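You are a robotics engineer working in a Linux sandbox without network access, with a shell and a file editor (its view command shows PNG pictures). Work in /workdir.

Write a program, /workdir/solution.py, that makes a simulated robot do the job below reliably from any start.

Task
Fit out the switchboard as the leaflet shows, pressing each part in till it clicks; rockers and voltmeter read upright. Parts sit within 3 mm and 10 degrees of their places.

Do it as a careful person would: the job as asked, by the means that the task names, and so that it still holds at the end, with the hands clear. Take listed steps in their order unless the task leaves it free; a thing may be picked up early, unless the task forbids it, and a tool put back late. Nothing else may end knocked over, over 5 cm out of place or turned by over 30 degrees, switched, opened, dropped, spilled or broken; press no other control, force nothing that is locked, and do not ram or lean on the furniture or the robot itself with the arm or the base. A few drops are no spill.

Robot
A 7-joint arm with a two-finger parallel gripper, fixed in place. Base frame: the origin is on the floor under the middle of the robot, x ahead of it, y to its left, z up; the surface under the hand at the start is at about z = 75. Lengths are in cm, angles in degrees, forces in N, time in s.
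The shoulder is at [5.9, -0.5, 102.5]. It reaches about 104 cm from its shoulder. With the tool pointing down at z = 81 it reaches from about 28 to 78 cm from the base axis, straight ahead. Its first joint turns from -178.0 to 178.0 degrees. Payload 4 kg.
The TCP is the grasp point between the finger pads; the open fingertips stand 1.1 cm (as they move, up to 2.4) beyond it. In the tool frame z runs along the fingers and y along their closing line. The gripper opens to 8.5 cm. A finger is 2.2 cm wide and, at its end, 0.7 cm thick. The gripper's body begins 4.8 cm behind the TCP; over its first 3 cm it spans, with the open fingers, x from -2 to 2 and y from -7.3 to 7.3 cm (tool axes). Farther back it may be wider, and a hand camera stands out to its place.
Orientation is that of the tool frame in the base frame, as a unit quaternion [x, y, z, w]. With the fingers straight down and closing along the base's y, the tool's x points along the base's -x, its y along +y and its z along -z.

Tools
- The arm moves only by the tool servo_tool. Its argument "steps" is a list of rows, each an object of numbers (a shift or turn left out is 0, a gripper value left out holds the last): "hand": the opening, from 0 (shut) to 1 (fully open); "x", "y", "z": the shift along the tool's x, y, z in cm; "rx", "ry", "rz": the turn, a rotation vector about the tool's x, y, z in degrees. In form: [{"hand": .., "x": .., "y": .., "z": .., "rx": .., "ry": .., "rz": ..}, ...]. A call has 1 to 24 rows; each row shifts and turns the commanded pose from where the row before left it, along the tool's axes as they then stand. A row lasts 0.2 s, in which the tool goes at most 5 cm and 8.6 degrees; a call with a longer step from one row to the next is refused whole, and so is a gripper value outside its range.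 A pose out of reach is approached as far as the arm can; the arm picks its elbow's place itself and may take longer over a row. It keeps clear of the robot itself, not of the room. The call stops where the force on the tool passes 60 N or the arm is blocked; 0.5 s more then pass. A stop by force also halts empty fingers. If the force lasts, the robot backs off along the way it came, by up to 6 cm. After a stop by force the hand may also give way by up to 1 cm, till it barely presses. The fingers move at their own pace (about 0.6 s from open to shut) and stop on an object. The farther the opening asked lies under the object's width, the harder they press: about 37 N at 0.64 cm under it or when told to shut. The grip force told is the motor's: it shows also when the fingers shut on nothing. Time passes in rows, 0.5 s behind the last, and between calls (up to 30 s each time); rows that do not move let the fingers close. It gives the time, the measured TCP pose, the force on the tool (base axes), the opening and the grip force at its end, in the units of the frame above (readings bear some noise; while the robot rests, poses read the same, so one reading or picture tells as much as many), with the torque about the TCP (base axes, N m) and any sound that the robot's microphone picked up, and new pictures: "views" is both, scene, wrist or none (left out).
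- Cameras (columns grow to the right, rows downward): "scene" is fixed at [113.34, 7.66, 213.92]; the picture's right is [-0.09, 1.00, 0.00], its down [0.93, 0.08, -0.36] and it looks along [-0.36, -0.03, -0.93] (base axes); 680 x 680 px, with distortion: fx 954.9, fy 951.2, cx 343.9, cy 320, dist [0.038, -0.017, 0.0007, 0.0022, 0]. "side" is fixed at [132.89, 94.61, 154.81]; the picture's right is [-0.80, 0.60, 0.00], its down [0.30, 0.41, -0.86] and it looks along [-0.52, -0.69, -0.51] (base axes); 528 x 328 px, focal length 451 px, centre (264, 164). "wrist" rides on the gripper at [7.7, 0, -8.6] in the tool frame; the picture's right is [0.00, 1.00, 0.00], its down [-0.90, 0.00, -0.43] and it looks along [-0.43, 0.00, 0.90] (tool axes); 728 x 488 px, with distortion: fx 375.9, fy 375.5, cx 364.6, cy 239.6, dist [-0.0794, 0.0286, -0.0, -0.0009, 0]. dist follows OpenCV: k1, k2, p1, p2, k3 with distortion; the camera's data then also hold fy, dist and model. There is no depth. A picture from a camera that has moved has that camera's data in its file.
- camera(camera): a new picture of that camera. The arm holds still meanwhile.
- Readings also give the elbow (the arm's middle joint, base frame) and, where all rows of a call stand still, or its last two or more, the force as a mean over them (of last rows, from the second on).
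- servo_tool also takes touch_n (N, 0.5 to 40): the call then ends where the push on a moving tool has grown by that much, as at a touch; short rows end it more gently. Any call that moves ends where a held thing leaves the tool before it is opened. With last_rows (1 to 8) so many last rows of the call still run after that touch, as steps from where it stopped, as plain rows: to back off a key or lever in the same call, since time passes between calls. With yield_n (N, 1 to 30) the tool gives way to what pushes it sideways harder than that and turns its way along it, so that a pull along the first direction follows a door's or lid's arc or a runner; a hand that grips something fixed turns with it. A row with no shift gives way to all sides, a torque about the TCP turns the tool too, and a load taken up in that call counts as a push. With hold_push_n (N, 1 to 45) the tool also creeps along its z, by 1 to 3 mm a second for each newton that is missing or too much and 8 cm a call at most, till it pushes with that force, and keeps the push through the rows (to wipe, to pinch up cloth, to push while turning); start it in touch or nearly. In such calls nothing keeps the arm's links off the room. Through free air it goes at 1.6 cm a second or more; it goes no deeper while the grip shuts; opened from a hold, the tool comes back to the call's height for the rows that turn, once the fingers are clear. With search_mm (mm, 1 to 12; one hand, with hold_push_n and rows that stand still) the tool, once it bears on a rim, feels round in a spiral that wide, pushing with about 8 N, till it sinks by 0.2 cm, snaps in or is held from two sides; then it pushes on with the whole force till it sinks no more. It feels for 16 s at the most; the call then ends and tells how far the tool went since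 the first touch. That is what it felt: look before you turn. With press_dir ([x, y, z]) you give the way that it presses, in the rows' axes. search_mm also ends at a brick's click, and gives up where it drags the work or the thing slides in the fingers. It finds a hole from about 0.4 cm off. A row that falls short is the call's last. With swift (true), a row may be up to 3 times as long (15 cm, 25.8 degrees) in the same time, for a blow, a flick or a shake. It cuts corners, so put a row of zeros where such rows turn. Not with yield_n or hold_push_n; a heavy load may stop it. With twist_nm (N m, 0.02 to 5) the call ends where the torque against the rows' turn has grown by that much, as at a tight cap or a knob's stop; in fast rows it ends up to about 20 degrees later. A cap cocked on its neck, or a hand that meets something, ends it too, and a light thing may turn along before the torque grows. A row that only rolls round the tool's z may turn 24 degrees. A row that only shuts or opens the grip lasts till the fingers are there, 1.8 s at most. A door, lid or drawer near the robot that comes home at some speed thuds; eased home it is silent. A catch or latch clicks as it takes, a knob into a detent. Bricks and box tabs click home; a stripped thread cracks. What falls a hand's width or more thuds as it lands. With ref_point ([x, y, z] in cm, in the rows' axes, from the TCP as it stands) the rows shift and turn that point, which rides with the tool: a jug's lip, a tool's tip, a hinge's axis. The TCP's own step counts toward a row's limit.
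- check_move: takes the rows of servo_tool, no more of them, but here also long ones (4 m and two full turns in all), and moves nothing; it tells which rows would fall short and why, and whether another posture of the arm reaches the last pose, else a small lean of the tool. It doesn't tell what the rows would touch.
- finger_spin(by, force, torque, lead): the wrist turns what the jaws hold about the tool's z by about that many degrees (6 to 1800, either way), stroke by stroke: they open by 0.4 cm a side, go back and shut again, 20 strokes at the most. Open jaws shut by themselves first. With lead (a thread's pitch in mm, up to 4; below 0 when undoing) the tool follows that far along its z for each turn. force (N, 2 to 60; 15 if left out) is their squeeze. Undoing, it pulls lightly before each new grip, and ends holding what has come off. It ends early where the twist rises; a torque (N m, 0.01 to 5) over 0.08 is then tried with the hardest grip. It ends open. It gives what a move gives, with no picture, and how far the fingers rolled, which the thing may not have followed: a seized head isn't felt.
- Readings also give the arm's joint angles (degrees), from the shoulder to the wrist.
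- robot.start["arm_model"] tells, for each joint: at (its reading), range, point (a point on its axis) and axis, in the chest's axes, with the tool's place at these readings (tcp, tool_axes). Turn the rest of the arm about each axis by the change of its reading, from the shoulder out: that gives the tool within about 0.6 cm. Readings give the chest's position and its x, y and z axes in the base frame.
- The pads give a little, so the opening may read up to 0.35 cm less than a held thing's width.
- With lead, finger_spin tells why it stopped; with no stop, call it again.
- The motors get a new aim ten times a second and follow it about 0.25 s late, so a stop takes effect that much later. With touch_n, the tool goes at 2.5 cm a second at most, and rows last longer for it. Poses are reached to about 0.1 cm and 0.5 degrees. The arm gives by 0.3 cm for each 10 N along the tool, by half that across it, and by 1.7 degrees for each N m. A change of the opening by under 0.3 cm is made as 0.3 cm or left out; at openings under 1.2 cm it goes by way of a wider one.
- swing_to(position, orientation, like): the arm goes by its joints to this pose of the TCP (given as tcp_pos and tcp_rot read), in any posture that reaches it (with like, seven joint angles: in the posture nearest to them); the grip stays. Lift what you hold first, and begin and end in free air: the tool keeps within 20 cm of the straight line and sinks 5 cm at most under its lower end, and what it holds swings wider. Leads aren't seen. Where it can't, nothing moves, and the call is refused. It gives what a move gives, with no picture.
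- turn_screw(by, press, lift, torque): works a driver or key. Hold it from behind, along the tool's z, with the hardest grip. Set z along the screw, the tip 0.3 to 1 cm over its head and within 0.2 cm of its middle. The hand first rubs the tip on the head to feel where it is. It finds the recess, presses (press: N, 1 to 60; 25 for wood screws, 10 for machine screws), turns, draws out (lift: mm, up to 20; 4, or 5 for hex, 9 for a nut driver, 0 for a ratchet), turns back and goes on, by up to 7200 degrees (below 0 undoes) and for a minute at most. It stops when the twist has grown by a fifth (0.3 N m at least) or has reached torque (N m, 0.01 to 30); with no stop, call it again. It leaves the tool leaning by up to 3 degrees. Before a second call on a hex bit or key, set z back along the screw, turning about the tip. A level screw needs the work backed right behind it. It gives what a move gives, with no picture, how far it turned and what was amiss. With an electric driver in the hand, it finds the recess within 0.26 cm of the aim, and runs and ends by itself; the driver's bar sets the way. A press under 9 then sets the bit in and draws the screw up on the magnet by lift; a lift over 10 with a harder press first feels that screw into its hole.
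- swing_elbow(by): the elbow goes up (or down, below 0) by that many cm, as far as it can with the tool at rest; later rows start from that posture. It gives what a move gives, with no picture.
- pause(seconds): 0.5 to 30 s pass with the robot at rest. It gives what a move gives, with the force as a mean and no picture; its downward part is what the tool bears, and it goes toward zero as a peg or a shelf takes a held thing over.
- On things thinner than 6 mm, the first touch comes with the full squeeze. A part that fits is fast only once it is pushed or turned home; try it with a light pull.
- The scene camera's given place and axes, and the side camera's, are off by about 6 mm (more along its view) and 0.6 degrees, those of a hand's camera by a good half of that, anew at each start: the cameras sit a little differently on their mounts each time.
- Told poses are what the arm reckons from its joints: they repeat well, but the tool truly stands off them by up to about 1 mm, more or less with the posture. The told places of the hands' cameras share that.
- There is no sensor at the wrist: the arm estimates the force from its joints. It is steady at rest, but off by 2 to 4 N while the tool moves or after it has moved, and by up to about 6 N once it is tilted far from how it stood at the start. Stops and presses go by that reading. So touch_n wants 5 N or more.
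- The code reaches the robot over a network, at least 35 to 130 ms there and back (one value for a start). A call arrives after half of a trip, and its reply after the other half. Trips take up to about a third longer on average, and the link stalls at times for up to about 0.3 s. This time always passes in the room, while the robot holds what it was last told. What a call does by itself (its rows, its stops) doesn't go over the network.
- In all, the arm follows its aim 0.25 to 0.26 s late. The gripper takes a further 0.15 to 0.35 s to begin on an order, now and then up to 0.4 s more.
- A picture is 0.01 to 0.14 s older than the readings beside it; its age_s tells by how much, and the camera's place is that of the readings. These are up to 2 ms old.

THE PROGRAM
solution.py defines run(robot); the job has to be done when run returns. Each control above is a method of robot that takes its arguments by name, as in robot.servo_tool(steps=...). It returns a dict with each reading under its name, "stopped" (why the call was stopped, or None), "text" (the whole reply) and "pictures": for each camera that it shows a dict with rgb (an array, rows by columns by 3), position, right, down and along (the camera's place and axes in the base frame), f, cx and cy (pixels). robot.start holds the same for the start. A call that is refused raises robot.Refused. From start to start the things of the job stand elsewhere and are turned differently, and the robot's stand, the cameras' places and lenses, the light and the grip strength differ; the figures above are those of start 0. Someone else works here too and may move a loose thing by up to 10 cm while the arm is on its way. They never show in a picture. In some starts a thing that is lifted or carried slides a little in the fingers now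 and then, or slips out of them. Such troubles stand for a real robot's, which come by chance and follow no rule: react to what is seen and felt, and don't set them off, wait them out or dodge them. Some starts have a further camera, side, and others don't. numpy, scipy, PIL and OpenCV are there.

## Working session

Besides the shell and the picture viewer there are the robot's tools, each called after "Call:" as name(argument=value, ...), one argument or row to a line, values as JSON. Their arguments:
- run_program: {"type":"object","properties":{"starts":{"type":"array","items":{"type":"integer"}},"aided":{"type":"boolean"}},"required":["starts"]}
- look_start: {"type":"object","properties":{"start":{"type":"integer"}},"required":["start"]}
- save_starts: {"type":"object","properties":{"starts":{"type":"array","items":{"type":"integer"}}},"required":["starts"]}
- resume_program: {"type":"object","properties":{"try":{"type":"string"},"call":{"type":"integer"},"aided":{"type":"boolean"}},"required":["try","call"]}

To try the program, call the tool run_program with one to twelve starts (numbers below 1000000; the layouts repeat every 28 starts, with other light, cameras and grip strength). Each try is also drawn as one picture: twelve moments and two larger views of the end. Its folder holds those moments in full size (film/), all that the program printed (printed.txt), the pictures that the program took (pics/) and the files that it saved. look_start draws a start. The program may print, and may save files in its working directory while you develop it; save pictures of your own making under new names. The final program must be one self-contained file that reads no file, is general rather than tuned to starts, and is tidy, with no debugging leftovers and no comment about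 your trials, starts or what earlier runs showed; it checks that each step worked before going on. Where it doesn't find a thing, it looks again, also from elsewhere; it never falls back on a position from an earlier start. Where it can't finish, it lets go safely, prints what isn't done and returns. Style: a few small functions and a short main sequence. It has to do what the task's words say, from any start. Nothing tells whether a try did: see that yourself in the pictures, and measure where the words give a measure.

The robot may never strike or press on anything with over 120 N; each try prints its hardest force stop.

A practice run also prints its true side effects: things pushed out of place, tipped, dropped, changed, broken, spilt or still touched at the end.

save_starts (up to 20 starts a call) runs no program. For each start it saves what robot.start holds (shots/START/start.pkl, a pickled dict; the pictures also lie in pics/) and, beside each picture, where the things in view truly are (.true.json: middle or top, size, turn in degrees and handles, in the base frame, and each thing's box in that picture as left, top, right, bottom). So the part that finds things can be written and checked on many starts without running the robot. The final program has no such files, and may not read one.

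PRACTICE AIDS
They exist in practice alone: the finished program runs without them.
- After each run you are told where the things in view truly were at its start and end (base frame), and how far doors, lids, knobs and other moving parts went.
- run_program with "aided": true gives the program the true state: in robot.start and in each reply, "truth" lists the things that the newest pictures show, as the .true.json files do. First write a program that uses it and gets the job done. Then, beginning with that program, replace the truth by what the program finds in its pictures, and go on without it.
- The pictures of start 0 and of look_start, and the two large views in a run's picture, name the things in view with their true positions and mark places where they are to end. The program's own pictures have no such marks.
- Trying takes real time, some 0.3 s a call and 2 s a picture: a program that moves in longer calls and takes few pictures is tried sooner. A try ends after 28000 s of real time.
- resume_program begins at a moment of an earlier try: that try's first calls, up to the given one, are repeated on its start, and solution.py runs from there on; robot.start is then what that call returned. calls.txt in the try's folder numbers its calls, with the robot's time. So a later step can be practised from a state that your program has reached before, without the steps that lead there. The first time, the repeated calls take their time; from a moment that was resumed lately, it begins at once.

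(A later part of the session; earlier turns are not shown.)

```bash
cd /workdir; ls; wc -l src/*; cat mk.sh; cat src/a_head.py src/b_parts.py
```

```text
__pycache__
dev
geo.py
mk.sh
mont.py
pics
runs
shots
solution.py
src
start0
v
   84 src/a_head.py
  110 src/b_parts.py
  217 src/c_see.py
  304 src/d_find.py
   91 src/e_body.py
  114 src/f_bench.py
  233 src/g_plan.py
  111 src/h_arm.py
  304 src/i_job.py
 1568 total
#!/bin/sh
# dev build: sources + logging tail;  "final": sources only, without the note() hooks
cd /workdir
if [ "$1" = final ]; then cat src/*.py | grep -v '^ *note(' > solution.py; else cat src/*.py dev/tail.py $2 > solution.py; fi
python3 -m py_compile solution.py && wc -l solution.py
"""Fit out the pontoon switchboard as its leaflet shows.

Each part is found by fitting its shape to hand-camera pictures, stood up on a
free spot of the mat if it lies, set over its place and pressed in till it clicks.
Lengths are in cm and angles in degrees; a pose is a 4 x 4 matrix in the base frame.
"""
import itertools
import math
import re
from collections import namedtuple
from contextlib import suppress
from dataclasses import dataclass, field
from functools import lru_cache

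import cv2
import numpy as np
from numpy.linalg import inv, norm
from scipy.spatial.transform import Rotation

# ---------------------------------------------------------------- geometry

X, Y, Z = np.eye(3)


def unit(v):
    return np.asarray(v, float) / norm(v)


def turn(axis, degrees):
    return cv2.Rodrigues(math.radians(degrees) * np.asarray(axis, float))[0]


def pose(place=(0, 0, 0), axes=np.eye(3)):
    T = np.eye(4)
    T[:3, :3], T[:3, 3] = axes, place
    return T


def apply(T, points):
    return np.asarray(points, float) @ T[:3, :3].T + T[:3, 3]


def shifted(T, by):
    return pose(T[:3, 3] + by, T[:3, :3])


def twisted(T, twist):
    """T moved by a shift and a rotation vector (radians) about its own origin."""
    return pose(T[:3, 3] + twist[:3], cv2.Rodrigues(twist[3:])[0] @ T[:3, :3])


def rotation_vector(R):
    return Rotation.from_matrix(R).as_rotvec(degrees=True)


def angle(a, b):
    return math.degrees(math.acos(np.clip(unit(a) @ unit(b), -1, 1)))


def heading(v):
    return math.degrees(math.atan2(v[1], v[0]))


def wrap(degrees):
    return (degrees + 180) % 360 - 180


def facing(direction):
    """The shortest turn that takes the z axis to this direction."""
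    return turn(unit(np.cross(Z, direction) + 1e-9 * X), angle(Z, direction))


def slab(width, length, *heights, at=(0, 0)):
    """Corners of a rectangle at each of the heights."""
    return np.array([(at[0] + a * width / 2, at[1] + b * length / 2, z)
                     for z in heights for a in (-1, 1) for b in (-1, 1)], float)


def disc(diameter, *heights, at=(0, 0)):
    """Points on a circle at each of the heights."""
    a = np.linspace(0, 2 * np.pi, 32, endpoint=False)
    return np.vstack([np.c_[at[0] + diameter / 2 * np.cos(a), at[1] + diameter / 2 * np.sin(a), 0 * a + z]
                      for z in heights])


# ---------------------------------------------------------------- the things of the job

TABLE, BOARD_TOP, HOLDER_TOP, PANEL = 75.0, 75.9, 77.5, 79.0
PITCH, ROCKER_ROW, BREAKER_ROW, ROUND_ROW = 4.4, 0.4, -6.4, 6.8    # places on the panel; its +y reads as up
LEAFLET_LEAN = turn(X, 63)
BUTTON = np.array([0, 0.55, 1.87])    # the dark button on a breaker

# A shape is a list of convex pieces, each a paint (None if it hardly shows) and its corners.
CASE = ([("light", np.vstack([disc(2, 0, at=(x, y)) for x in (-11.5, 11.5) for y in (-9.5, 9.5)]))]
        + [("dark", disc(2.96, 0.001, at=(x, ROUND_ROW))) for x in (-5, 5)]
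        + [("dark", slab(2.12, 3.67, 0.001, at=(k * PITCH, ROCKER_ROW))) for k in range(-2, 3)]
        + [("dark", slab(0.76, 2.06, 0.001, at=(k * PITCH, BREAKER_ROW))) for k in range(-2, 3)])
BOARD = [("wood", slab(24, 26, -0.9, 0))]
LEAFLET = [("white", slab(42, 29.7, 0, 0.01, at=(0, 14.85)) @ LEAFLET_LEAN.T)]


# A way to take a part: the line the fingers close along, the width there, the points that the pads
# can bear on, and whether it will do to press the part in.
Grip = namedtuple("Grip", "axis width zone firm")


@dataclass(eq=False)
class Part:
    """A part's own origin lies where it comes to bear, and its z points out of its seat."""
    name: str
    kind: str
    pieces: list
    grips: list
    lying: list              # the directions in it that can point up while it lies on its side
    seat: tuple              # on the panel
    spins: tuple             # the turns about its z in which it may be seated
    where: np.ndarray = None
    readable: bool = True    # False while it is not known which way up it reads
    slot: np.ndarray = None  # its place in the holder
    seated: bool = False
    setbacks: int = 0

    @property
    def corners(self):
        return np.vstack([corners for _, corners in self.pieces])

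    @property
    def middle(self):
        return (self.corners.min(0) + self.corners.max(0)) / 2

    @property
    def centre(self):
        return apply(self.where, self.middle)

    @property
    def head(self):
        """The pieces that still show when it stands in a hole."""
        return [(paint, np.maximum(c, [-99, -99, 0])) for paint, c in self.pieces if c[:, 2].max() > 0]


def face(low, high):
    """Points spread evenly between two corners."""
    return np.array(list(itertools.product(*[np.unique(np.linspace(a, b, 7)) for a, b in zip(low, high)])))


def tipped(leans, spins):
    return [turn(Z, spin) @ turn(Y, lean) @ Z for lean in leans for spin in spins]


def round_part(name, pieces, leans, seat, spins):
    corners = np.vstack([c for _, c in pieces])
    low, (radius, _, top) = corners[:, 2].min(), corners.max(0)
    rim = face((0, -0.2, 0.1), (0, 0.2, top - 0.05))
    grips = [Grip(turn(Z, a) @ X, 2 * radius, rim @ turn(Z, a).T, True) for a in range(0, 180, 15)]
    grips.append(Grip(Z, top - low, face((-0.9, -0.9, 0), (0.9, 0.9, 0)) + (top + low) / 2 * Z, False))
    return Part(name, name, pieces, grips, tipped(leans, range(0, 360, 15)), seat, spins)


def rocker(colour, slot):
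    paddle = np.vstack([slab(2.25, 3.95, 0.34), slab(2.25, 0, 1.05, at=(0, -1.97)), slab(2.25, 0.7, 1.5, at=(0, 1.62))])
    pieces = [("black", slab(2.1, 3.56, -1.78, 0)), (colour, slab(2.5, 4.36, 0, 0.34)), (colour, paddle)]
    grips = [Grip(X, 2.4, face((0, -1, 0.3), (0, 1, 1.25)), True),
             Grip(Y, 4.3, face((-1.05, 0, 0), (1.05, 0, 0.9)), True),
             Grip(Z, 3.2, face((-1, -0.4, -0.15), (1, 1.7, -0.15)), False)]
    return Part(f"{colour} rocker", "rocker", pieces, grips, tipped([82], (0, 180)), (slot * PITCH, ROCKER_ROW, 0), (0,))


def breaker(colour, slot):
    grips = [Grip(X, 0.7, face((0, -0.95, 0.5), (0, 0.95, 1.8)), True), Grip(Y, 2.0, face((-0.3, 0, 0.5), (0.3, 0, 1.8)), True)]
    pieces = [*[("metal", slab(0.1, 0.55, -1.45, -0.85, at=(0, y))) for y in (-0.47, 0.47)],
              ("dark", BUTTON + disc(0.42, 0)), (colour, slab(0.7, 2, -0.85, 1.85))]
    return Part(f"{colour} breaker", "breaker", pieces, grips, [X, -X, Y, -Y], (slot * PITCH, BREAKER_ROW, 0), (0, 180))


def cover():
    grips = [Grip(Y, 3.8, face((x - 1, 0, 1), (x + 1, 0, 2.7)), x == 0) for x in (0, -2, 2, -4, 4)]
    pieces = [(None, np.vstack([slab(23.3, 3.8, 0, 2.8), slab(8, 3.8, 0, 2.8)])), ("smoke", slab(23.3, 3.8, 2.81))]
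    return Part("cover", "cover", pieces, grips, [], (0, BREAKER_ROW, 0), (0, 180))


def leaflet_parts():
    """The parts in the leaflet's order, each with its place."""
    any_spin, body = tuple(range(0, 360, 15)), ("black", disc(2.86, -1.76, 0))
    dial = [body, ("metal", disc(3.7, 0, 1.2)), ("white", disc(3.5, 1.21))]
    return [round_part("voltmeter", dial, [76], (-5, ROUND_ROW, 0), (0,)),
            round_part("outlet", [body, ("black", disc(3.68, 0, 1.2))], [76], (5, ROUND_ROW, 0), any_spin),
            round_part("cap", [("red", disc(2.05, -0.85, 0)), ("red", disc(3.28, 0, 1.02))], [54, 90], (5, ROUND_ROW, 1.2), any_spin),
            *[rocker(colour, k - 2) for k, colour in enumerate(["green", "white", "blue", "red", "yellow"])],
            *[breaker(colour, k - 2) for k, colour in enumerate(["orange", "orange", "red", "red", "blue"])],
            cover()]


def one_of(kind):
    return next(part for part in leaflet_parts() if part.kind == kind)
```

```bash
cd /workdir; cat src/c_see.py
```

```text
# ---------------------------------------------------------------- pictures

MAT = np.array([0.46, 0.574, 0.614])    # the mat's colour in a balanced picture


def ramp(value, level, width):
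    return np.clip((value - level) / width + 0.5, 0, 1)


def mat_colour(rgb):
    """The mat is the coolest large area in any picture of the bench, whatever the camera's colour cast."""
    pixels = cv2.resize(rgb, None, fx=0.2, fy=0.2, interpolation=cv2.INTER_AREA).reshape(-1, 3) + 0.1
    r, g, b = pixels.T
    warmth = np.where((r > 35) & (abs(b - g) < 0.25 * g), r / b, 9)
    return np.median(pixels[warmth < 1.1 * np.percentile(warmth, 2)], axis=0)


def colour_left(warmth):
    """The share of the bare wood's or mat's colour that each pixel has."""
    wood = warmth[(warmth > 0.36) & (warmth < 0.6)]
    return warmth / np.where(warmth > 0, np.median(wood) if wood.size > 2000 else 0.45, -0.25)


def paint_map(rgb, glare, paint):
    """How much each pixel of a balanced picture looks like this paint, from 0 to 1."""
    r, g, b = cv2.split(rgb)
    top, low = np.maximum(np.maximum(r, g), b), np.minimum(np.minimum(r, g), b)
    scale = top + 0.02
    saturation, warmth = (top - low) / scale, (r - b) / scale
    rules = {
        "green": lambda: ramp((g - np.maximum(r, b)) / scale, 0.1, 0.1),
        "blue": lambda: ramp((b - g) / scale, 0.16, 0.1),
        "red": lambda: ramp((r - g - abs(g - b)) / scale, 0.2, 0.16),
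        "yellow": lambda: ramp((g - b) / scale, 0.42, 0.1) * ramp(g / scale, 0.68, 0.06),
        "orange": lambda: ramp(colour_left(warmth), 1.28, 0.5) * ramp((g - b) / (abs(r - b) + 0.02), 0.33, 0.1) * ramp(-g / scale, -0.8, 0.06),
        "black": lambda: ramp(-top - (top - low), -0.37, 0.12) * ramp(-saturation, -0.42, 0.14) * ramp(warmth, -0.13, 0.1),
        "white": lambda: ramp(-abs(warmth - 0.06), -0.17, 0.08) * ramp(-saturation, -0.25, 0.08) * ramp(top, 0.42, 0.1),
        "mat": lambda: ramp(-abs(warmth + 0.25), -0.07, 0.05) * ramp(-abs((b - g) / scale - 0.06), -0.07, 0.04),
        "wood": lambda: ramp(-abs(warmth - 0.39), -0.19, 0.06) * ramp(g / scale, 0.66, 0.04) * ramp(top, 0.42, 0.1),
        "clear": lambda: np.maximum(ramp(-abs(colour_left(warmth) - 0.6), -0.24, 0.16) * ramp(top, 0.32, 0.1), glare),
        "smoke": lambda: -2.5 * np.log(scale) - 2 * colour_left(warmth),
        "dark": lambda: -2.5 * np.log(scale),
        "light": lambda: 2.5 * np.log(r + 0.02),
    }
    return rules["white" if paint == "metal" else paint]().astype(np.float32)


class View:
    """A colour-balanced picture with its camera."""

    def __init__(self, picture, mount=np.eye(4)):
        axes = np.column_stack([picture["right"], picture["down"], picture["along"]])
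        self.told = pose(picture["position"], Rotation.from_matrix(axes).as_matrix())
        self.camera = self.told @ mount
        self.K = np.array([[picture["f"], 0, picture["cx"]], [0, picture.get("fy", picture["f"]), picture["cy"]], [0, 0, 1]])
        self.distortion = np.array(picture.get("dist", [0] * 5), float)
        rgb = cv2.GaussianBlur(np.asarray(picture["rgb"], np.float32), (0, 0), 0.7)
        self.rgb = (rgb * MAT / mat_colour(rgb)).astype(np.float32)
        self.glare = ramp(rgb.min(2), 235, 20)
        self.free = np.ones(rgb.shape[:2], np.float32)    # 0 where the hand hides the view
        self.maps = {}

    @property
    def eye(self):
        return self.camera[:3, 3]

    def paint(self, paint):
        if paint not in self.maps:
            self.maps[paint] = paint_map(self.rgb, self.glare, paint)
        return self.maps[paint]

    def project(self, points):
        local = (np.asarray(points, float) - self.eye) @ self.camera[:3, :3]
        depth = np.maximum(local[..., 2], 0.1)
        x, y = np.clip(local[..., 0] / depth, -2.5, 2.5), np.clip(local[..., 1] / depth, -2.5, 2.5)
        k1, k2, p1, p2, k3 = self.distortion
        r2 = x * x + y * y
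        gain = 1 + r2 * (k1 + r2 * (k2 + r2 * k3))
        u = x * gain + 2 * p1 * x * y + p2 * (r2 + 2 * x * x)
        v = y * gain + 2 * p2 * x * y + p1 * (r2 + 2 * y * y)
        return np.stack([self.K[0, 0] * u + self.K[0, 2], self.K[1, 1] * v + self.K[1, 2]], -1)

    def point_at(self, pixel, height):
        """Where the pixel's ray meets a level plane."""
        x, y = cv2.undistortPoints(np.array([[pixel]], float), self.K, self.distortion).ravel()
        ray = self.camera[:3, :3] @ [x, y, 1]
        return self.eye + ray * (height - self.eye[2]) / min(ray[2], -0.05)

    def cover(self, image, corners, value, margin=0):
        """Fill the part of `image` that a convex body covers."""
        hull = cv2.convexHull(self.project(corners).round().astype(np.int32))
        cv2.fillConvexPoly(image, hull, value)
        if margin:
            cv2.polylines(image, [hull], True, value, 2 * margin)

    def shown(self, paint, points):
        """How much of the paint shows at these points in space."""
        return sample(self.paint(paint) * self.free, self.project(points))


def grid(frame, width, length, step):
    """Points on the x-y plane of a frame: rows along its y, columns along its x."""
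    x, y = np.meshgrid(*[np.arange(step / 2 - side / 2, side / 2, step) for side in (width, length)])
    return apply(frame, np.stack([x, y, 0 * x], -1))


def sample(image, pixels):
    pixels = np.asarray(pixels, np.float32)
    values = cv2.remap(image, pixels if pixels.ndim == 3 else pixels[None], None, cv2.INTER_LINEAR)
    return values if pixels.ndim == 3 else values[0]


# ---------------------------------------------------------------- fitting shapes to pictures

ANY_WAY = np.eye(6)
UPRIGHT = ANY_WAY[:, [0, 1, 2, 5]]
ON_TABLE = ANY_WAY[:, [0, 1, 5]]


def back_to_front(pieces, eye_height):
    """The pieces of a shape are convex and stacked along its z."""
    return sorted(pieces, key=lambda p: -max(p[1][:, 2].min() - eye_height, eye_height - p[1][:, 2].max()))


def within(polygon, points):
    sides, offsets = np.roll(polygon, -1, 0) - polygon, points[:, None] - polygon
    return (sides[:, 0] * offsets[..., 1] - sides[:, 1] * offsets[..., 0] >= 0).all(1)


def outline(view, pieces, T):
    """For each piece: its paint, points where its outline shows, their pixels and outward normals."""
    def flat(points):
        return (points[:, :2] - view.eye[:2]) / np.maximum(view.eye[2] - points[:, 2:], 0.5)

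    eye_height, layers = apply(inv(T), view.eye)[2], []
    for paint, corners in back_to_front(pieces, eye_height):
        if np.ptp(corners[:, 2]) > 0 or eye_height > corners[0, 2]:
            if paint == "metal" and T[2, 2] < -0.7:    # of upturned chrome, only the flat back shows
                corners = corners[corners[:, 2] == corners[:, 2].min()]
            corners = apply(T, corners)
            layers.append((paint, corners[cv2.convexHull(flat(corners).astype(np.float32), returnPoints=False).ravel()]))
    for index, (paint, ring) in enumerate(layers):
        if paint is None or (paint == "metal" and T[2, 2] > 0.7):    # upright chrome mirrors the table
            continue
        sides = np.roll(ring, -1, 0) - ring
        lengths = norm(sides, axis=1) + 1e-9
        ends = np.cumsum(lengths)
        steps = np.arange(0.1, ends[-1], 0.2)
        side = np.searchsorted(ends, steps)
        along = sides[side] / lengths[side, None]
        points = ring[side] + along * (steps - ends[side] + lengths[side])[:, None]
        tangent = flat(points + 0.01 * along) - flat(points)
        beyond = flat(points) + 0.004 * tangent[:, ::-1] * [1, -1] / (norm(tangent, axis=1, keepdims=True) + 1e-12)
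        shows = np.ones(len(points), bool)
        for other, (other_paint, other_ring) in enumerate(layers):
            if other > index or (other < index and other_paint == paint):
                shows &= ~within(flat(other_ring), beyond)
        pixels = view.project(points)
        tangent = view.project(points + 0.01 * along) - pixels
        normals = tangent[:, ::-1] * [-1, 1] / (norm(tangent, axis=1, keepdims=True) + 1e-12)
        shows &= np.minimum(sample(view.free, pixels + 3 * normals), sample(view.free, pixels - 3 * normals)) > 0.9
        if shows.any():
            yield paint, points[shows], pixels[shows], normals[shows]


def nearest_edges(view, paint, pixels, normals, reach):
    """How far along each normal the paint ends in the picture (NaN where it does not)."""
    steps = np.arange(-reach - 2.5, reach + 2.6, 0.5)
    line = pixels[:, None] + steps[:, None] * normals[:, None]
    colour, amount = sample(view.rgb, line), sample(view.paint(paint), line)
    slope = norm(colour[:, 6:-4] - colour[:, 4:-6], axis=2)
    drop = np.clip(amount[:, :-10] - amount[:, 10:], 0, 1) * (sample(view.free, line[:, 5:-5]) > 0.9)
    strength = slope * drop
    best = (strength * (1 - 0.5 * (steps[5:-5] / reach) ** 2)).argmax(1).clip(1, len(steps) - 12)
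    rows = np.arange(len(best))
    before, peak, after = (strength[rows, best + k] for k in (-1, 0, 1))
    fraction = np.clip(0.5 * (before - after) / np.minimum(before - 2 * peak + after, -1e-9), -2, 2)
    found = (drop[rows, best] > 0.15) & (slope[rows, best] > 0.012)
    return np.where(found, steps[5:-5][best] + 0.5 * fraction, np.nan)


def edge_equations(view, pieces, T, reach):
    """Outline points, how their pixels move outward as they shift, and how far out their edges lie."""
    rows = [(np.zeros((0, 3)), np.zeros((0, 3)), np.zeros(0))]
    for paint, points, pixels, normals in outline(view, pieces, T):
        gains = np.stack([((view.project(points + 0.01 * e) - pixels) * normals).sum(1) / 0.01 for e in (X, Y, Z)], 1)
        rows.append((points, gains, nearest_edges(view, paint, pixels, normals, reach)))
    return [np.concatenate(column) for column in zip(*rows)]


def twist_rows(points, gains, centre):
    return np.hstack([gains, np.cross(points - centre, gains)])


def robust_solve(A, b, scale, damping):
    A, b = A[np.isfinite(b)], b[np.isfinite(b)]
    x = np.zeros(A.shape[1])
    for spread in (3 * scale, 1.5 * scale, scale, scale):
        weighted = A.T / (1 + ((b - A @ x) / spread) ** 2) ** 2
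        x = np.linalg.solve(weighted @ A + damping * np.eye(len(x)), weighted @ b)
    return x


def refine(views, pieces, T, freedom=ANY_WAY, reaches=(9, 7, 5, 4, 3, 2)):
    """Move the shape, within its freedom, till its outline lies on the pictures' edges."""
    for reach in reaches:
        points, gains, offsets = map(np.concatenate, zip(*[edge_equations(v, pieces, T, reach) for v in views]))
        A = twist_rows(points, gains, T[:3, 3]) @ freedom
        T = twisted(T, freedom @ robust_solve(A, offsets, reach / 3, 30.0 * reach))
    return T


def support(views, pieces, T, reach=3):
    """The share of the shape's outline that the pictures bear out."""
    offsets = np.concatenate([edge_equations(view, pieces, T, reach)[2] for view in views])
    return np.nansum(np.exp(-(2 * offsets / reach) ** 2)) / (len(offsets) + 5)
```

```bash
cd /workdir; cat src/d_find.py
```

```text
# ---------------------------------------------------------------- finding things

HALF_TURN = pose(axes=turn(Z, 180))
NEEDLE = 225    # where the voltmeter's needle rests when the dial reads upright
CASE_STENCIL = [(-1, slab(29, 25, 0)), (1, slab(25, 21, 0))] + [(-4, corners) for _, corners in CASE[1:]]
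LEAFLET_STENCIL = [(-2, slab(50, 6, 0, at=(0, 1))), (1, slab(42, 4, 0, at=(0, 2)))]
COVER_STENCIL = [(-0.7, slab(27, 7.4, 0)), (1, slab(23.3, 4, 0))]

Fit = namedtuple("Fit", "score pose")


def best(fits):
    return max(fits, key=lambda fit: fit.score, default=Fit(0, None))


def best_fit(views, pieces, guesses, freedom, reaches=(7, 5, 4, 3, 2)):
    """The guess that the pictures bear out best once it is refined."""
    return best(Fit(support(views, pieces, T), T) for T in (refine(views, pieces, T, freedom, reaches) for T in guesses))


def peaks(chart, points, count, apart):
    """The highest values of a chart, and their points in space."""
    radius = round(apart / norm(points[0, 1] - points[0, 0]))
    for _ in range(count):
        _, value, _, cell = cv2.minMaxLoc(chart)
        yield value, points[cell[::-1]]
        cv2.circle(chart, cell, radius, -1e9, -1)


def matches(chart, points, stencil, yaws, count):
    """Level poses, best first, where a stencil of weighted areas takes in the most of a chart."""
    step, found, kept = norm(points[0, 1] - points[0, 0]), [], []
    reach = math.ceil(norm(stencil[0][1], axis=1).max() / step)
    for yaw in yaws:
        kernel = np.zeros((2 * reach + 1,) * 2, np.float32)
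        for weight, corners in stencil:
            cells = (corners @ turn(Z, yaw).T)[:, :2] / step + reach
            cv2.fillConvexPoly(kernel, cv2.convexHull(cells.round().astype(np.int32)), weight)
        scores = cv2.filter2D(chart, -1, kernel, borderType=cv2.BORDER_CONSTANT)
        found += [Fit(score, pose(point, turn(Z, yaw))) for score, point in peaks(scores, points, count, 4)]
    for score, T in sorted(found, key=lambda fit: -fit.score):
        if score > 0 and len(kept) < count and all(norm(T[:3, 3] - other[:3, 3]) > 4 for other in kept):
            kept.append(T)
    return kept


def find_case(view, shape=CASE):
    points = grid(pose(view.point_at(view.K[:2, 2], PANEL)), 130, 130, 0.4)
    guesses = matches(view.shown("white", points), points, CASE_STENCIL, range(0, 360, 4), 2)
    return best_fit([view], shape, guesses + [T @ HALF_TURN for T in guesses], ON_TABLE)


def calibrate(views, case):
    """The case's pose and the camera's offset from its told place that fit pictures from several sides."""
    mount = inv(views[0].told) @ views[0].camera
    for reach in (20, 16, 12, 8, 5, 3, 2):
        rows, offsets = [], []
        for view in views:
            points, gains, offset = edge_equations(view, CASE, case, reach)
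            axes = view.camera[:3, :3]
            rows.append(np.hstack([twist_rows(points, gains, case[:3, 3]) @ ON_TABLE,
                                   -twist_rows((points - view.eye) @ axes, gains @ axes, 0)]))
            offsets.append(offset)
        change = robust_solve(np.vstack(rows), np.concatenate(offsets), reach / 3, 30)
        case, mount = twisted(case, ON_TABLE @ change[:3]), mount @ twisted(np.eye(4), change[3:])
        for view in views:
            view.camera = view.told @ mount
    return case, mount


def find_leaflet(view, case):
    """It stands between the robot and the case, and faces the case."""
    points = grid(pose([*0.7 * case[:2, 3], TABLE + 0.2]), 90, 90, 0.4)
    yaws = heading(case[:3, 3]) + 90 + np.arange(-45, 46, 3)
    return best_fit([view], LEAFLET, matches(view.shown("white", points), points, LEAFLET_STENCIL, yaws, 2), ON_TABLE)


def find_boards(view, case):
    """Rough poses of the wooden boards."""
    points = grid(pose([*case[:2, 3], BOARD_TOP]), 110, 110, 0.25)
    wood = cv2.morphologyEx((view.shown("wood", points) > 0.5).astype(np.uint8), cv2.MORPH_OPEN, np.ones((3, 3)))
    for contour in cv2.findContours(wood, cv2.RETR_EXTERNAL, cv2.CHAIN_APPROX_SIMPLE)[0]:
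        if cv2.contourArea(contour) * 0.25 ** 2 > 150:
            middle, _, yaw = cv2.minAreaRect(points[contour[:, 0, 1], contour[:, 0, 0], :2].astype(np.float32))
            yield pose([*middle, BOARD_TOP], turn(Z, yaw))


def fit_board(views, rough):
    return best_fit(views, BOARD, [rough, rough @ pose(axes=turn(Z, 90))], ON_TABLE, (20, 14, 9, 6, 4, 3, 2))


def find_holder(views, boards):
    """The ridge along the middle of that board on which the breakers stand in a row."""
    tops = np.vstack([face((k * PITCH, -0.9, 1.7), (k * PITCH, 0.9, 1.7)) for k in range(-2, 3)])
    ridges = [shifted(board, (HOLDER_TOP - BOARD_TOP) * Z) for board in boards]
    return best(Fit(sum(view.shown(paint, apply(ridge, tops)).sum() for view in views for paint in ("red", "blue", "orange")), ridge)
                for ridge in ridges).pose


def find_spots(view, bench):
    """Level places on the mat and the boards: x, y, z and the distance from the leaflet or the table's edge."""
    points = grid(pose([*SHOULDER[:2], TABLE]), 190, 190, 1)
    low, high = bench.floor(points, -3), bench.floor(points, 3)
    table = ((view.shown("mat", points) > 0.5) | (high > TABLE)).astype(np.uint8)
    inland = cv2.distanceTransform(cv2.morphologyEx(table, cv2.MORPH_CLOSE, np.ones((9, 9))), cv2.DIST_L2, 5)
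    level = (low == high) & (high < PANEL) & (inland > 7)
    return np.dstack([points[..., :2], high, inland])[::4, ::4][level[::4, ::4]]


@lru_cache(maxsize=None)
def looks(kind):
    """A part's turns, and how it looks from afar in each: 6 cm square, its head's paint and its black apart."""
    part, spins = one_of(kind), range(0, 360, 24) if kind in ("rocker", "breaker") else [0]
    heights = np.linspace(1, -1, 64 if len(spins) > 1 else 160)
    turns = [facing(turn(Z, 137.5 * k) @ [math.sqrt(1 - z * z), 0, z]) @ turn(Z, spin)
             for k, z in enumerate(heights) for spin in spins]
    middle, images = part.pieces[-1][1].mean(0), []
    for R in turns:
        image = np.zeros((144, 144, 3), np.uint8)
        for paint, corners in back_to_front(part.pieces[-1:] if kind == "breaker" else part.pieces, 1000 * R[2, 2]):
            cells = (((corners - middle) @ R.T)[:, :2] * 24 + 71.5).round().astype(np.int32)
            cv2.fillConvexPoly(image, cv2.convexHull(cells), (0, 255, 0) if paint == "black" else (255, 0, 0))
        images.append(cv2.resize(image, (36, 36), interpolation=cv2.INTER_AREA)[..., :2].transpose(2, 0, 1).ravel())
    return np.array(turns), np.array(images, np.float32), middle


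def attitudes(view, part, spot, floor):
    """A few unlike poses in which the part would look as the picture does at the spot."""
    turns, images, middle = looks(part.kind)
    frame = pose(spot, facing(unit(view.eye - spot)))
    points = grid(frame, 9, 9, 1 / 6)
    seen = sample(view.free, view.project(points))
    paints = np.stack([2 * view.shown(paint, points) - seen for paint in (part.pieces[-1][0], "black")])
    scores = np.lib.stride_tricks.sliding_window_view(paints, (2, 36, 36)).reshape(19 * 19, -1) @ images.T
    telling = (1, 2) if part.kind in ("rocker", "breaker") else (2,)
    ranked, kept = np.argsort(-scores.max(0)), []
    upright = ranked[turns[ranked, :, 2] @ frame[2, :3] > 0.94]
    for k in [upright[0], *ranked[:60]]:
        R = frame[:3, :3] @ turns[k]
        if len(kept) < 6 and all(max(angle(R[:, i], T[:3, i]) for i in telling) > 30 for T in kept):
            row, column = divmod(scores[:, k].argmax(), 19)
            T = pose(apply(frame, [(column - 9) / 6, (row - 9) / 6, 0]) - R @ middle, R)
            ray = view.eye - T[:3, 3]
            kept.append(shifted(T, ray * (floor - apply(T, part.corners)[:, 2].min()) / ray[2]))
    return kept


def likeness(views, part, T):
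    """The support for a pose; the ends of the long cover count as much as its sides."""
    whole = support(views, part.pieces, T)
    return (whole + support(views, part.pieces + [(None, slab(21, 7, 0, 2.9))], T)) / 2 if part.kind == "cover" else whole


def settle(bench, views, part, T, reaches=(9, 7, 5, 4, 3, 2)):
    """The part's pose refined from T. It has to rest on something, and on the flat it does so squarely."""
    if T[2, 2] > 0.9999 and bench.in_hole(part, T):
        fit = best_fit(views, part.head, [T], ANY_WAY[:, :2], reaches)
        return Fit(fit.score + 0.4 * bench.in_holder(T[:3, 3]) + 0.27 * (part.kind == "cover"), fit.pose)
    T = refine(views, part.pieces, T, ANY_WAY, reaches)
    up = T[:3, :3] @ max([Z, -Z] + part.lying, key=lambda up: T[2, :3] @ up)
    fits = [Fit(0, T)]
    if angle(up, Z) < 20:
        pivot = pose(apply(T, part.pieces[-1][1].mean(0)))
        square, ray = pivot @ pose(axes=facing(up).T) @ inv(pivot) @ T, np.mean([view.eye for view in views], 0) - T[:3, 3]
        rises = bench.landings(part, square)
        fits = [Fit(-0.2 * (len(rises) == 1 or angle(up, Z) < 5), T)]
        fits += [Fit(0.1, refine(views, part.pieces, shifted(square, rise * ray / ray[2]), ON_TABLE, reaches[-3:])) for rise in rises]
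    return best(Fit(bonus + 0.04 * T[2, 2] + likeness(views, part, T) - bench.unrest(part, T), T) for bonus, T in fits)


def cover_sightings(bench, views, part, points, allowed):
    seen = sum(sample(view.free, view.project(points)) for view in views)
    chart = allowed * sum(view.shown("clear", points) for view in views) / np.maximum(seen, 1)
    for T in matches(chart, points, COVER_STENCIL, range(0, 180, 4), 2):
        leanings = [T @ pose([x, 0, -0.7], turn(X, roll)) @ pose([0, 0, -1.4]) for roll in (0, -16, 16) for x in (0, -1.2, 1.2)]
        yield best(settle(bench, views, part, guess, (12, 9, 6, 4, 3, 2)) for guess in leanings)


def top_colour(views, T):
    top = apply(T, face((-0.2, -0.9, 1.85), (0.2, 0.2, 1.85)))
    r, g, b = np.median(np.vstack([sample(view.rgb, view.project(top)) for view in views]), axis=0)
    return "blue" if b > r else "red" if g - b < 0.3 * (r - b) else "orange"


def holder_sightings(bench, views, part):
    """Fits of the breakers of this colour that stand in the holder, each found by its button."""
    for slot in (bench.holder @ pose([k * PITCH, 0, -0.15]) for k in range(-2, 3)):
        showing = [view for view in views if in_sight([view], slot[:3, 3])]
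        if not showing:
            continue
        points = grid(slot @ pose(BUTTON[2] * Z), 2.4, 3.2, 0.05)
        specks = [cv2.morphologyEx(view.shown("dark", points), cv2.MORPH_TOPHAT, np.ones((13, 13))) for view in showing]
        guesses = [pose(button, slot[:3, :3]) @ spin @ pose(-BUTTON) for spin in (np.eye(4), HALF_TURN)
                   for depth, button in peaks(cv2.blur(np.min(specks, 0), (7, 7)), points, 2, 0.3) if depth > 0.35]
        fit = best(settle(bench, showing, part, T, (3, 2, 2)) for T in guesses if norm(T[:3, 3] - slot[:3, 3]) < 1)
        if fit.score and top_colour(showing, fit.pose) == part.pieces[-1][0]:
            yield fit


def twins(part):
    """The half turns after which a part looks much the same."""
    middle = pose(part.pieces[-1][1].mean(0) * Z)
    axes = {"rocker": [Z], "breaker": [X, Y, Z], "cap": [X]}.get(part.kind, [])
    return [middle @ pose(axes=turn(axis, 180)) @ inv(middle) for axis in axes]


def patch_sightings(bench, views, part, view, points, allowed, highest):
    """Fits at the patches of the part's paint in one picture, on a floor that is no higher than `highest`."""
    for paint in ["white", "black"] if part.kind == "voltmeter" else [part.pieces[-1][0]]:
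        chart = view.shown(paint, points) * allowed
        chart = cv2.blur(chart, (4, 4) if part.kind == "breaker" else (7, 7)) - 1.3 * cv2.blur(chart, (45, 45))
        for share, spot in peaks(chart, points, 9 if paint == "black" else 5, 2.8):
            if share > 0.15 and (part.setbacks or part.kind != "breaker" or not bench.in_holder(spot)):
                floor = min(bench.floor(spot[None], 0)[0], highest)
                fit = best(settle(bench, views, part, T) for T in attitudes(view, part, spot, floor))
                yield best([fit] + [settle(bench, views, part, fit.pose @ twin, (5, 4, 3, 2)) for twin in twins(part)])


def sightings(bench, views, part, centre, size, on_case=False):
    """Fits of whatever looks like the part within a square round the centre."""
    size, floor = size + 24 * (part.kind == "cover"), PANEL if on_case else BOARD_TOP
    points = grid(pose([*centre[:2], floor + 1.7]), size, size, 0.25)
    if on_case:
        yield settle(bench, views, part, bench.seat(part), (4, 3, 2))
    if part.kind == "breaker":
        yield from holder_sightings(bench, views, part)
    if part.kind == "cover":
        yield from cover_sightings(bench, views, part, points, bench.unexplained(views[0], points, on_case))
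    else:
        for view in views[:1 + part.setbacks]:
            yield from patch_sightings(bench, views, part, view, points, bench.unexplained(view, points, on_case), floor)


def in_sight(views, point):
    return all(sample(view.free, view.project(point + slab(3, 3, 0))).min() > 0.9 for view in views)


def update_parts(bench, views, centre, size, wanted=None, on_case=False):
    """Check the loose parts in sight and search for those that are missing, no two in one place.

    Returns the parts that were seen.
    """
    claims, seen = [], []
    for part in bench.parts:
        if not views or part.seated or not (part is wanted or part.where is None or in_sight(views, part.centre)):
            continue
        fits = [] if part.where is None else [settle(bench, views, part, part.where, (5, 4, 3, 2))]
        if best(fits).score < 0.6 or (part is wanted and part.kind != "breaker"):
            fits += sightings(bench, views, part, centre, size, on_case and part is wanted)
        for score, T in fits:
            middle = apply(T, part.middle)
            stayed = part.where is not None and norm(middle - part.centre) < 1.5
            plain = any(in_sight([view], middle) for view in views) and Room(bench.leaflet_blocks(), 0).clearance(middle[None]) > 1.2
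            if plain and score > (0.4 if stayed else 0.5 if part is wanted else 0.55):
                claims.append((score + 0.1 * stayed, part, T))
    for _, part, T in sorted(claims, key=lambda claim: -claim[0]):
        if part not in seen and all(norm(apply(T, part.middle) - other.centre) > 2.3 for other in seen):
            part.where = T
            seen.append(part)
    for other in bench.others(None):
        if not other.seated and other not in seen and any(norm(other.centre - part.centre) < 2.3 for part in seen):
            other.where = None
    return seen


def needle_turn(views, T):
    """How far the voltmeter's dial is turned from T, by its red needle; None if that does not show."""
    turns, radii = np.arange(0, 360, 2), np.linspace(0.5, 1.25, 8)
    rays = np.array([[turn(Z, NEEDLE + a) @ [r, 0, 1.23] for r in radii] for a in turns])
    colour = np.mean([sample(view.rgb, view.project(apply(T, rays))) for view in views], axis=(0, 2))
    redness = colour[:, 0] - colour[:, 1]
    redness -= np.median(redness)
    reddest = turns[redness.argmax()]
    return reddest if redness.max() > max(0.015, 2 * redness[abs(wrap(turns - reddest)) > 30].max()) else None


def lettering_turn(views, T):
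    """0 or 180: a rocker's name stands just below its middle, with a blank above; None if that does not show."""
    ink = np.zeros(2)
    for view in views:
        bands = [view.project(grid(T @ pose([0, y, 1.27 + 0.13 * y]), 1.7, 0.6, 0.05)) for y in (-0.45, 0.45)]
        if min(sample(view.free, band).min() for band in bands) > 0.9:
            ink += [abs(np.diff(sample(view.rgb, band).mean(2), axis=1)).mean() for band in bands]
    return 180 * ink.argmax() if ink.max() > 1.6 * ink.min() + 0.002 else None


def button_turn(views, T):
    """0 or 180: the end of a breaker at which its dark button shows."""
    ends = [apply(T @ spin, BUTTON + disc(0.2, 0)) for spin in (np.eye(4), HALF_TURN)]
    return 180 * np.argmax([sum(view.shown("dark", end).mean() for view in views) for end in ends])


def read_way_up(views, part):
    """Turn the part's pose to the way that its face reads, if that matters and can be seen."""
    reader = {"voltmeter": needle_turn, "rocker": lettering_turn, "breaker": button_turn}.get(part.kind)
    facing_us = [view for view in views if angle(view.eye - part.centre, part.where[:3, 2]) < 50]
    spin = 0 if reader is None else reader(facing_us, part.where) if facing_us else None
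    part.readable = spin is not None
    if spin:
        part.where = part.where @ pose(axes=turn(Z, spin))
        if part.kind == "rocker":
            part.where = refine(views, part.pieces, part.where, UPRIGHT if part.where[2, 2] > 0.999 else ANY_WAY, (4, 3, 2))
```

```bash
cd /workdir; cat src/e_body.py src/f_bench.py
```

```text
# ---------------------------------------------------------------- the robot's body

SHOULDER = np.array([6.0, 0.0, 102.5])
UPPER_ARM, FOREARM, HAND, LONGEST = 42.08, 31.43, 30.95, 72.3
HAND_CAMERA = pose([7.7, 0, -8.6], turn(Y, -25.5))    # in the tool frame, looking along its z
FLIP = np.diag([-1.0, -1, 1])
LIMB_SKIN = disc(11, 0, 8, 16, 24, 32)[::4]


def azimuth(point):
    return heading(point - SHOULDER)


def stretch(T):
    """The distance from shoulder to wrist."""
    return norm(T[..., :3, 3] - HAND * T[..., :3, 2] - SHOULDER, axis=-1)


def joint_angles(tools):
    """The joint angles, elbow up, for a stack of the tool's poses."""
    wrist, length = tools[:, :3, 3] - HAND * tools[:, :3, 2] - SHOULDER, stretch(tools)
    elbow = np.arccos(np.clip((length ** 2 - UPPER_ARM ** 2 - FOREARM ** 2) / (2 * UPPER_ARM * FOREARM), -1, 1))
    lift = np.arccos(wrist[:, 2] / length) - np.arctan2(FOREARM * np.sin(elbow), UPPER_ARM + FOREARM * np.cos(elbow))
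    bearing = np.arctan2(wrist[:, 1], wrist[:, 0])
    forearm = Rotation.from_euler("ZY", np.c_[bearing, lift + elbow]).as_matrix()
    M = forearm.transpose(0, 2, 1) @ tools[:, :3, :3] @ FLIP
    return np.degrees(np.c_[bearing, lift, 0 * lift, elbow, -np.arctan2(M[:, 1, 2], M[:, 0, 2]),
                            np.arccos(np.clip(M[:, 2, 2], -1, 1)), -np.arctan2(M[:, 2, 1], -M[:, 2, 0])])


def within_reach(tools, slack=0):
    wrist_free = (abs(joint_angles(tools)[:, 4:] - [0, 65, 0]) < np.array([130, 46, 164]) + slack).all(1)
    return wrist_free & (24 < stretch(tools)) & (stretch(tools) < LONGEST)


def joints(tool, slack=0):
    """The joint angles for a pose of the tool; None if it is beyond the arm."""
    return joint_angles(tool[None])[0] if within_reach(tool[None], slack)[0] else None


def limbs(q):
    """The frames of the upper arm and the forearm, each with its z along the limb."""
    upper = pose(SHOULDER, turn(Z, q[0]) @ turn(Y, q[1]))
    return upper, upper @ pose(UPPER_ARM * Z, turn(Y, q[3]))


def tool_pose(q):
    return limbs(q)[1] @ pose(FOREARM * Z, turn(Z, -q[4]) @ turn(Y, q[5]) @ turn(Z, -q[6]) @ FLIP) @ pose(HAND * Z)


def pointing_down(yaw, tilt):
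    """The tool's axes with its camera toward `yaw` and raised by `tilt`."""
    return turn(Z, yaw) @ turn(Y, -tilt) @ np.diag([1.0, -1, -1])


def fingertip(gap):
    """How far the fingers end beyond the TCP."""
    return math.sqrt(5.75 ** 2 - (gap / 2 - 0.57) ** 2) - 3.3


def finger_links(gap):
    """Each link of the two fingers: its half width along the tool's x, and its outline in y and z."""
    y, z = gap / 2, fingertip(gap)
    crank = math.radians(39 - 5.4 * gap)
    knuckle = (3.76 + 3.17 * math.cos(crank), -8.35 + 3.17 * math.sin(crank))
    links = [(1.1, [(y, z), (y + 0.7, z), (y + 0.7, z - 3.75), (y, z - 3.75)]),
             (0.7, [(y + 0.7, z - 0.6), (y + 1.2, z - 1), (y + 1.5, z - 3.2), (y + 0.7, z - 3.2)]),
             (1.35, [(y + 0.7, z - 3), (y + 1.6, z - 3.1), (y + 3.1, z - 4.8), (y + 3, z - 5.6), (y + 0.2, z - 5), (y + 0.2, z - 3.8)]),
             (1.95, [(y + 0.2, z - 4), (y + 1.3, z - 4), (2, -8), (0.7, -7.6)]),
             (0.9, [(y + 3.15, z - 5), knuckle, (3, -9), (y + 1.5, z - 5)])]
    return [(half, np.array(line) * [side, 1]) for half, line in links for side in (-1, 1)]


@lru_cache(maxsize=None)
def hand_points(gap):
    """Points on the fingers, palm, wrist and camera, in the tool frame."""
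    points = [disc(7.6, -7.8, -10, -12, -14)[::3], disc(9.6, -16, -20, -25, -30, -36)[::3],
              apply(HAND_CAMERA, face((-2.4, -2.4, -3), (2.4, 2.4, 0))[::6])]
    for half, line in finger_links(gap):
        spacing = 0.45 if line[:, 1].max() > -1.5 else 1.4
        for a, b in zip(line, np.roll(line, -1, 0)):
            edge = np.linspace(a, b, math.ceil(norm(b - a) / spacing), endpoint=False)
            points += [np.c_[np.full(len(edge), x), edge] for x in (-half, 0, half)]
    return np.vstack(points)


def arm_points(q):
    upper, fore = limbs(q)
    return np.vstack([apply(upper, LIMB_SKIN + 8 * Z), apply(fore, LIMB_SKIN)])


# ---------------------------------------------------------------- what is known of the bench

def block(T, corners):
    """The box, or cylinder, round some corners: its frame's inverse, half sizes and rounding."""
    low, high = corners.min(0), corners.max(0)
    return inv(T @ pose((low + high) / 2)), (high - low) / 2, (high - low)[0] / 2 * (len(corners) > 24)


class Room:
    """Blocks on the table that the hand has to keep off."""

    def __init__(self, blocks, floor=TABLE):
        self.frames, self.halves, self.roundings = (np.array(column) for column in zip(*blocks))
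        self.floor = floor

    def clearance(self, points, limit=2.0):
        """The least distance from the points to any block or the floor, up to a limit; below 0 inside."""
        least = min(limit, points[:, 2].min() - self.floor)
        if least < 0:
            return least
        outside = abs(self.frames[:, :3, :3] @ points.T + self.frames[:, :3, 3:]) - self.halves[..., None]
        which, point = np.nonzero(outside.max(1) < least)
        rounding, (x, y, z) = self.roundings[which], outside[which, :, point].T
        x, y = x + rounding, y + rounding
        side = np.hypot(np.maximum(x, 0), np.maximum(y, 0)) + np.minimum(np.maximum(x, y), 0) - rounding
        return (np.hypot(np.maximum(side, 0), np.maximum(z, 0)) + np.minimum(np.maximum(side, z), 0)).min(initial=least)

    def hides(self, eye, points):
        """Whether a block stands between the eye and each point."""
        hidden = np.zeros(points.shape[:-1], bool)
        for frame, half in zip(self.frames, self.halves):
            start = apply(frame, eye)
            way = apply(frame, points) - start + 1e-9
            a, b = (-half - start) / way, (half - start) / way
            hidden |= np.minimum(a, b).max(-1).clip(0) < np.maximum(a, b).min(-1).clip(None, 1)
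        return hidden


@dataclass
class Bench:
    parts: list
    case: np.ndarray = None
    leaflet: np.ndarray = None
    holder: np.ndarray = None
    boards: list = field(default_factory=list)
    spots: np.ndarray = None

    def seat(self, part, spin=0):
        return self.case @ pose(part.seat, turn(Z, spin))

    def case_shape(self):
        """The case as it now looks, with the parts that are in it."""
        return CASE + [(paint, apply(inv(self.case) @ part.where, corners + 0.01 * Z))
                       for part in self.parts if part.seated for paint, corners in part.head]

    def move_case(self, case):
        for part in self.parts:
            if part.seated:
                part.where = case @ inv(self.case) @ part.where
        self.case = case

    def surfaces(self):
        """The pose and size of each raised top, lowest first."""
        return [*[(board, (24, 26)) for board in self.boards], *[(self.holder, (22, 4))] * bool(self.boards), (self.case, (25, 21))]

    def floor(self, points, margin):
        """The height of what lies under each point, with the raised tops grown by a margin."""
        heights = np.full(points.shape[:-1], TABLE)
        for T, size in self.surfaces():
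            heights[(abs(apply(inv(T), points)[..., :2]) < np.divide(size, 2) + margin).all(-1)] = T[2, 3]
        return heights

    def landings(self, part, T):
        """The rises by which a part in this pose might come to rest: on what is under it, or in its seat."""
        corners, seat = apply(T, part.corners), self.seat(part)[:3, 3]
        floors = {self.floor(corners, margin).max() for margin in (-1.2, 0.6)}
        in_seat = T[2, 2] > 0.99 and norm(seat[:2] - T[:2, 3]) < 1.5
        return [floor - corners[:, 2].min() for floor in floors] + [seat[2] - T[2, 3]] * bool(in_seat)

    def unrest(self, part, T):
        """A penalty for a part that would float, or sink in farther than a hole lets it."""
        corners, head = apply(T, part.corners), apply(T, part.head[-1][1])
        floating = (corners[:, 2] - self.floor(corners, 0.8)).min()
        sunk = max((np.minimum(self.floor(corners, -0.8), BOARD_TOP) - corners[:, 2]).max(),
                   (self.floor(head, -0.8) - head[:, 2]).max())
        return 0.8 * np.clip(max(floating, sunk) - 0.25, 0, 0.3)

    def in_holder(self, point):
        return (abs(apply(inv(self.holder), point)) < [11, 1.8, 0.4]).all()

    def in_hole(self, part, T):
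        """Whether the part would stand in the holder, or loosely in its seat."""
        return (part.kind == "breaker" and self.in_holder(T[:3, 3])) or norm(T[:3, 3] - self.seat(part)[:3, 3]) < 0.5

    def others(self, part):
        return [other for other in self.parts if other is not part and other.where is not None]

    def leaflet_blocks(self):
        face_on = self.leaflet @ pose(axes=LEAFLET_LEAN)
        return [block(face_on, slab(44.5, 32, -3, 0.8, at=(0, 14.85))), block(self.leaflet, slab(44.5, 11, 0, 24, at=(0, 17.5)))]

    def unexplained(self, view, points, on_case):
        """Whether the view of each point is free of the leaflet, the seated parts and, unless on it, the case."""
        blocks = self.leaflet_blocks() + [block(self.case, slab(25, 21, 0, -4))] * (not on_case)
        blocks += [block(part.where, 1.1 * corners) for part in self.parts if part.seated for _, corners in part.pieces]
        return ~Room(blocks).hides(view.eye, points)

    def room(self, without=None, floor=TABLE):
        blocks = self.leaflet_blocks() + [block(T, slab(*np.add(size, 0.1), 0, -9)) for T, size in self.surfaces()]
        blocks += [block(self.case, slab(0.5, 3.3, 0, 0.75, at=(x, BREAKER_ROW))) for x in (-11.05, 11.05)]
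        blocks += [block(other.where, corners) for other in self.others(without) for _, corners in other.pieces]
        return Room(blocks, floor)
```

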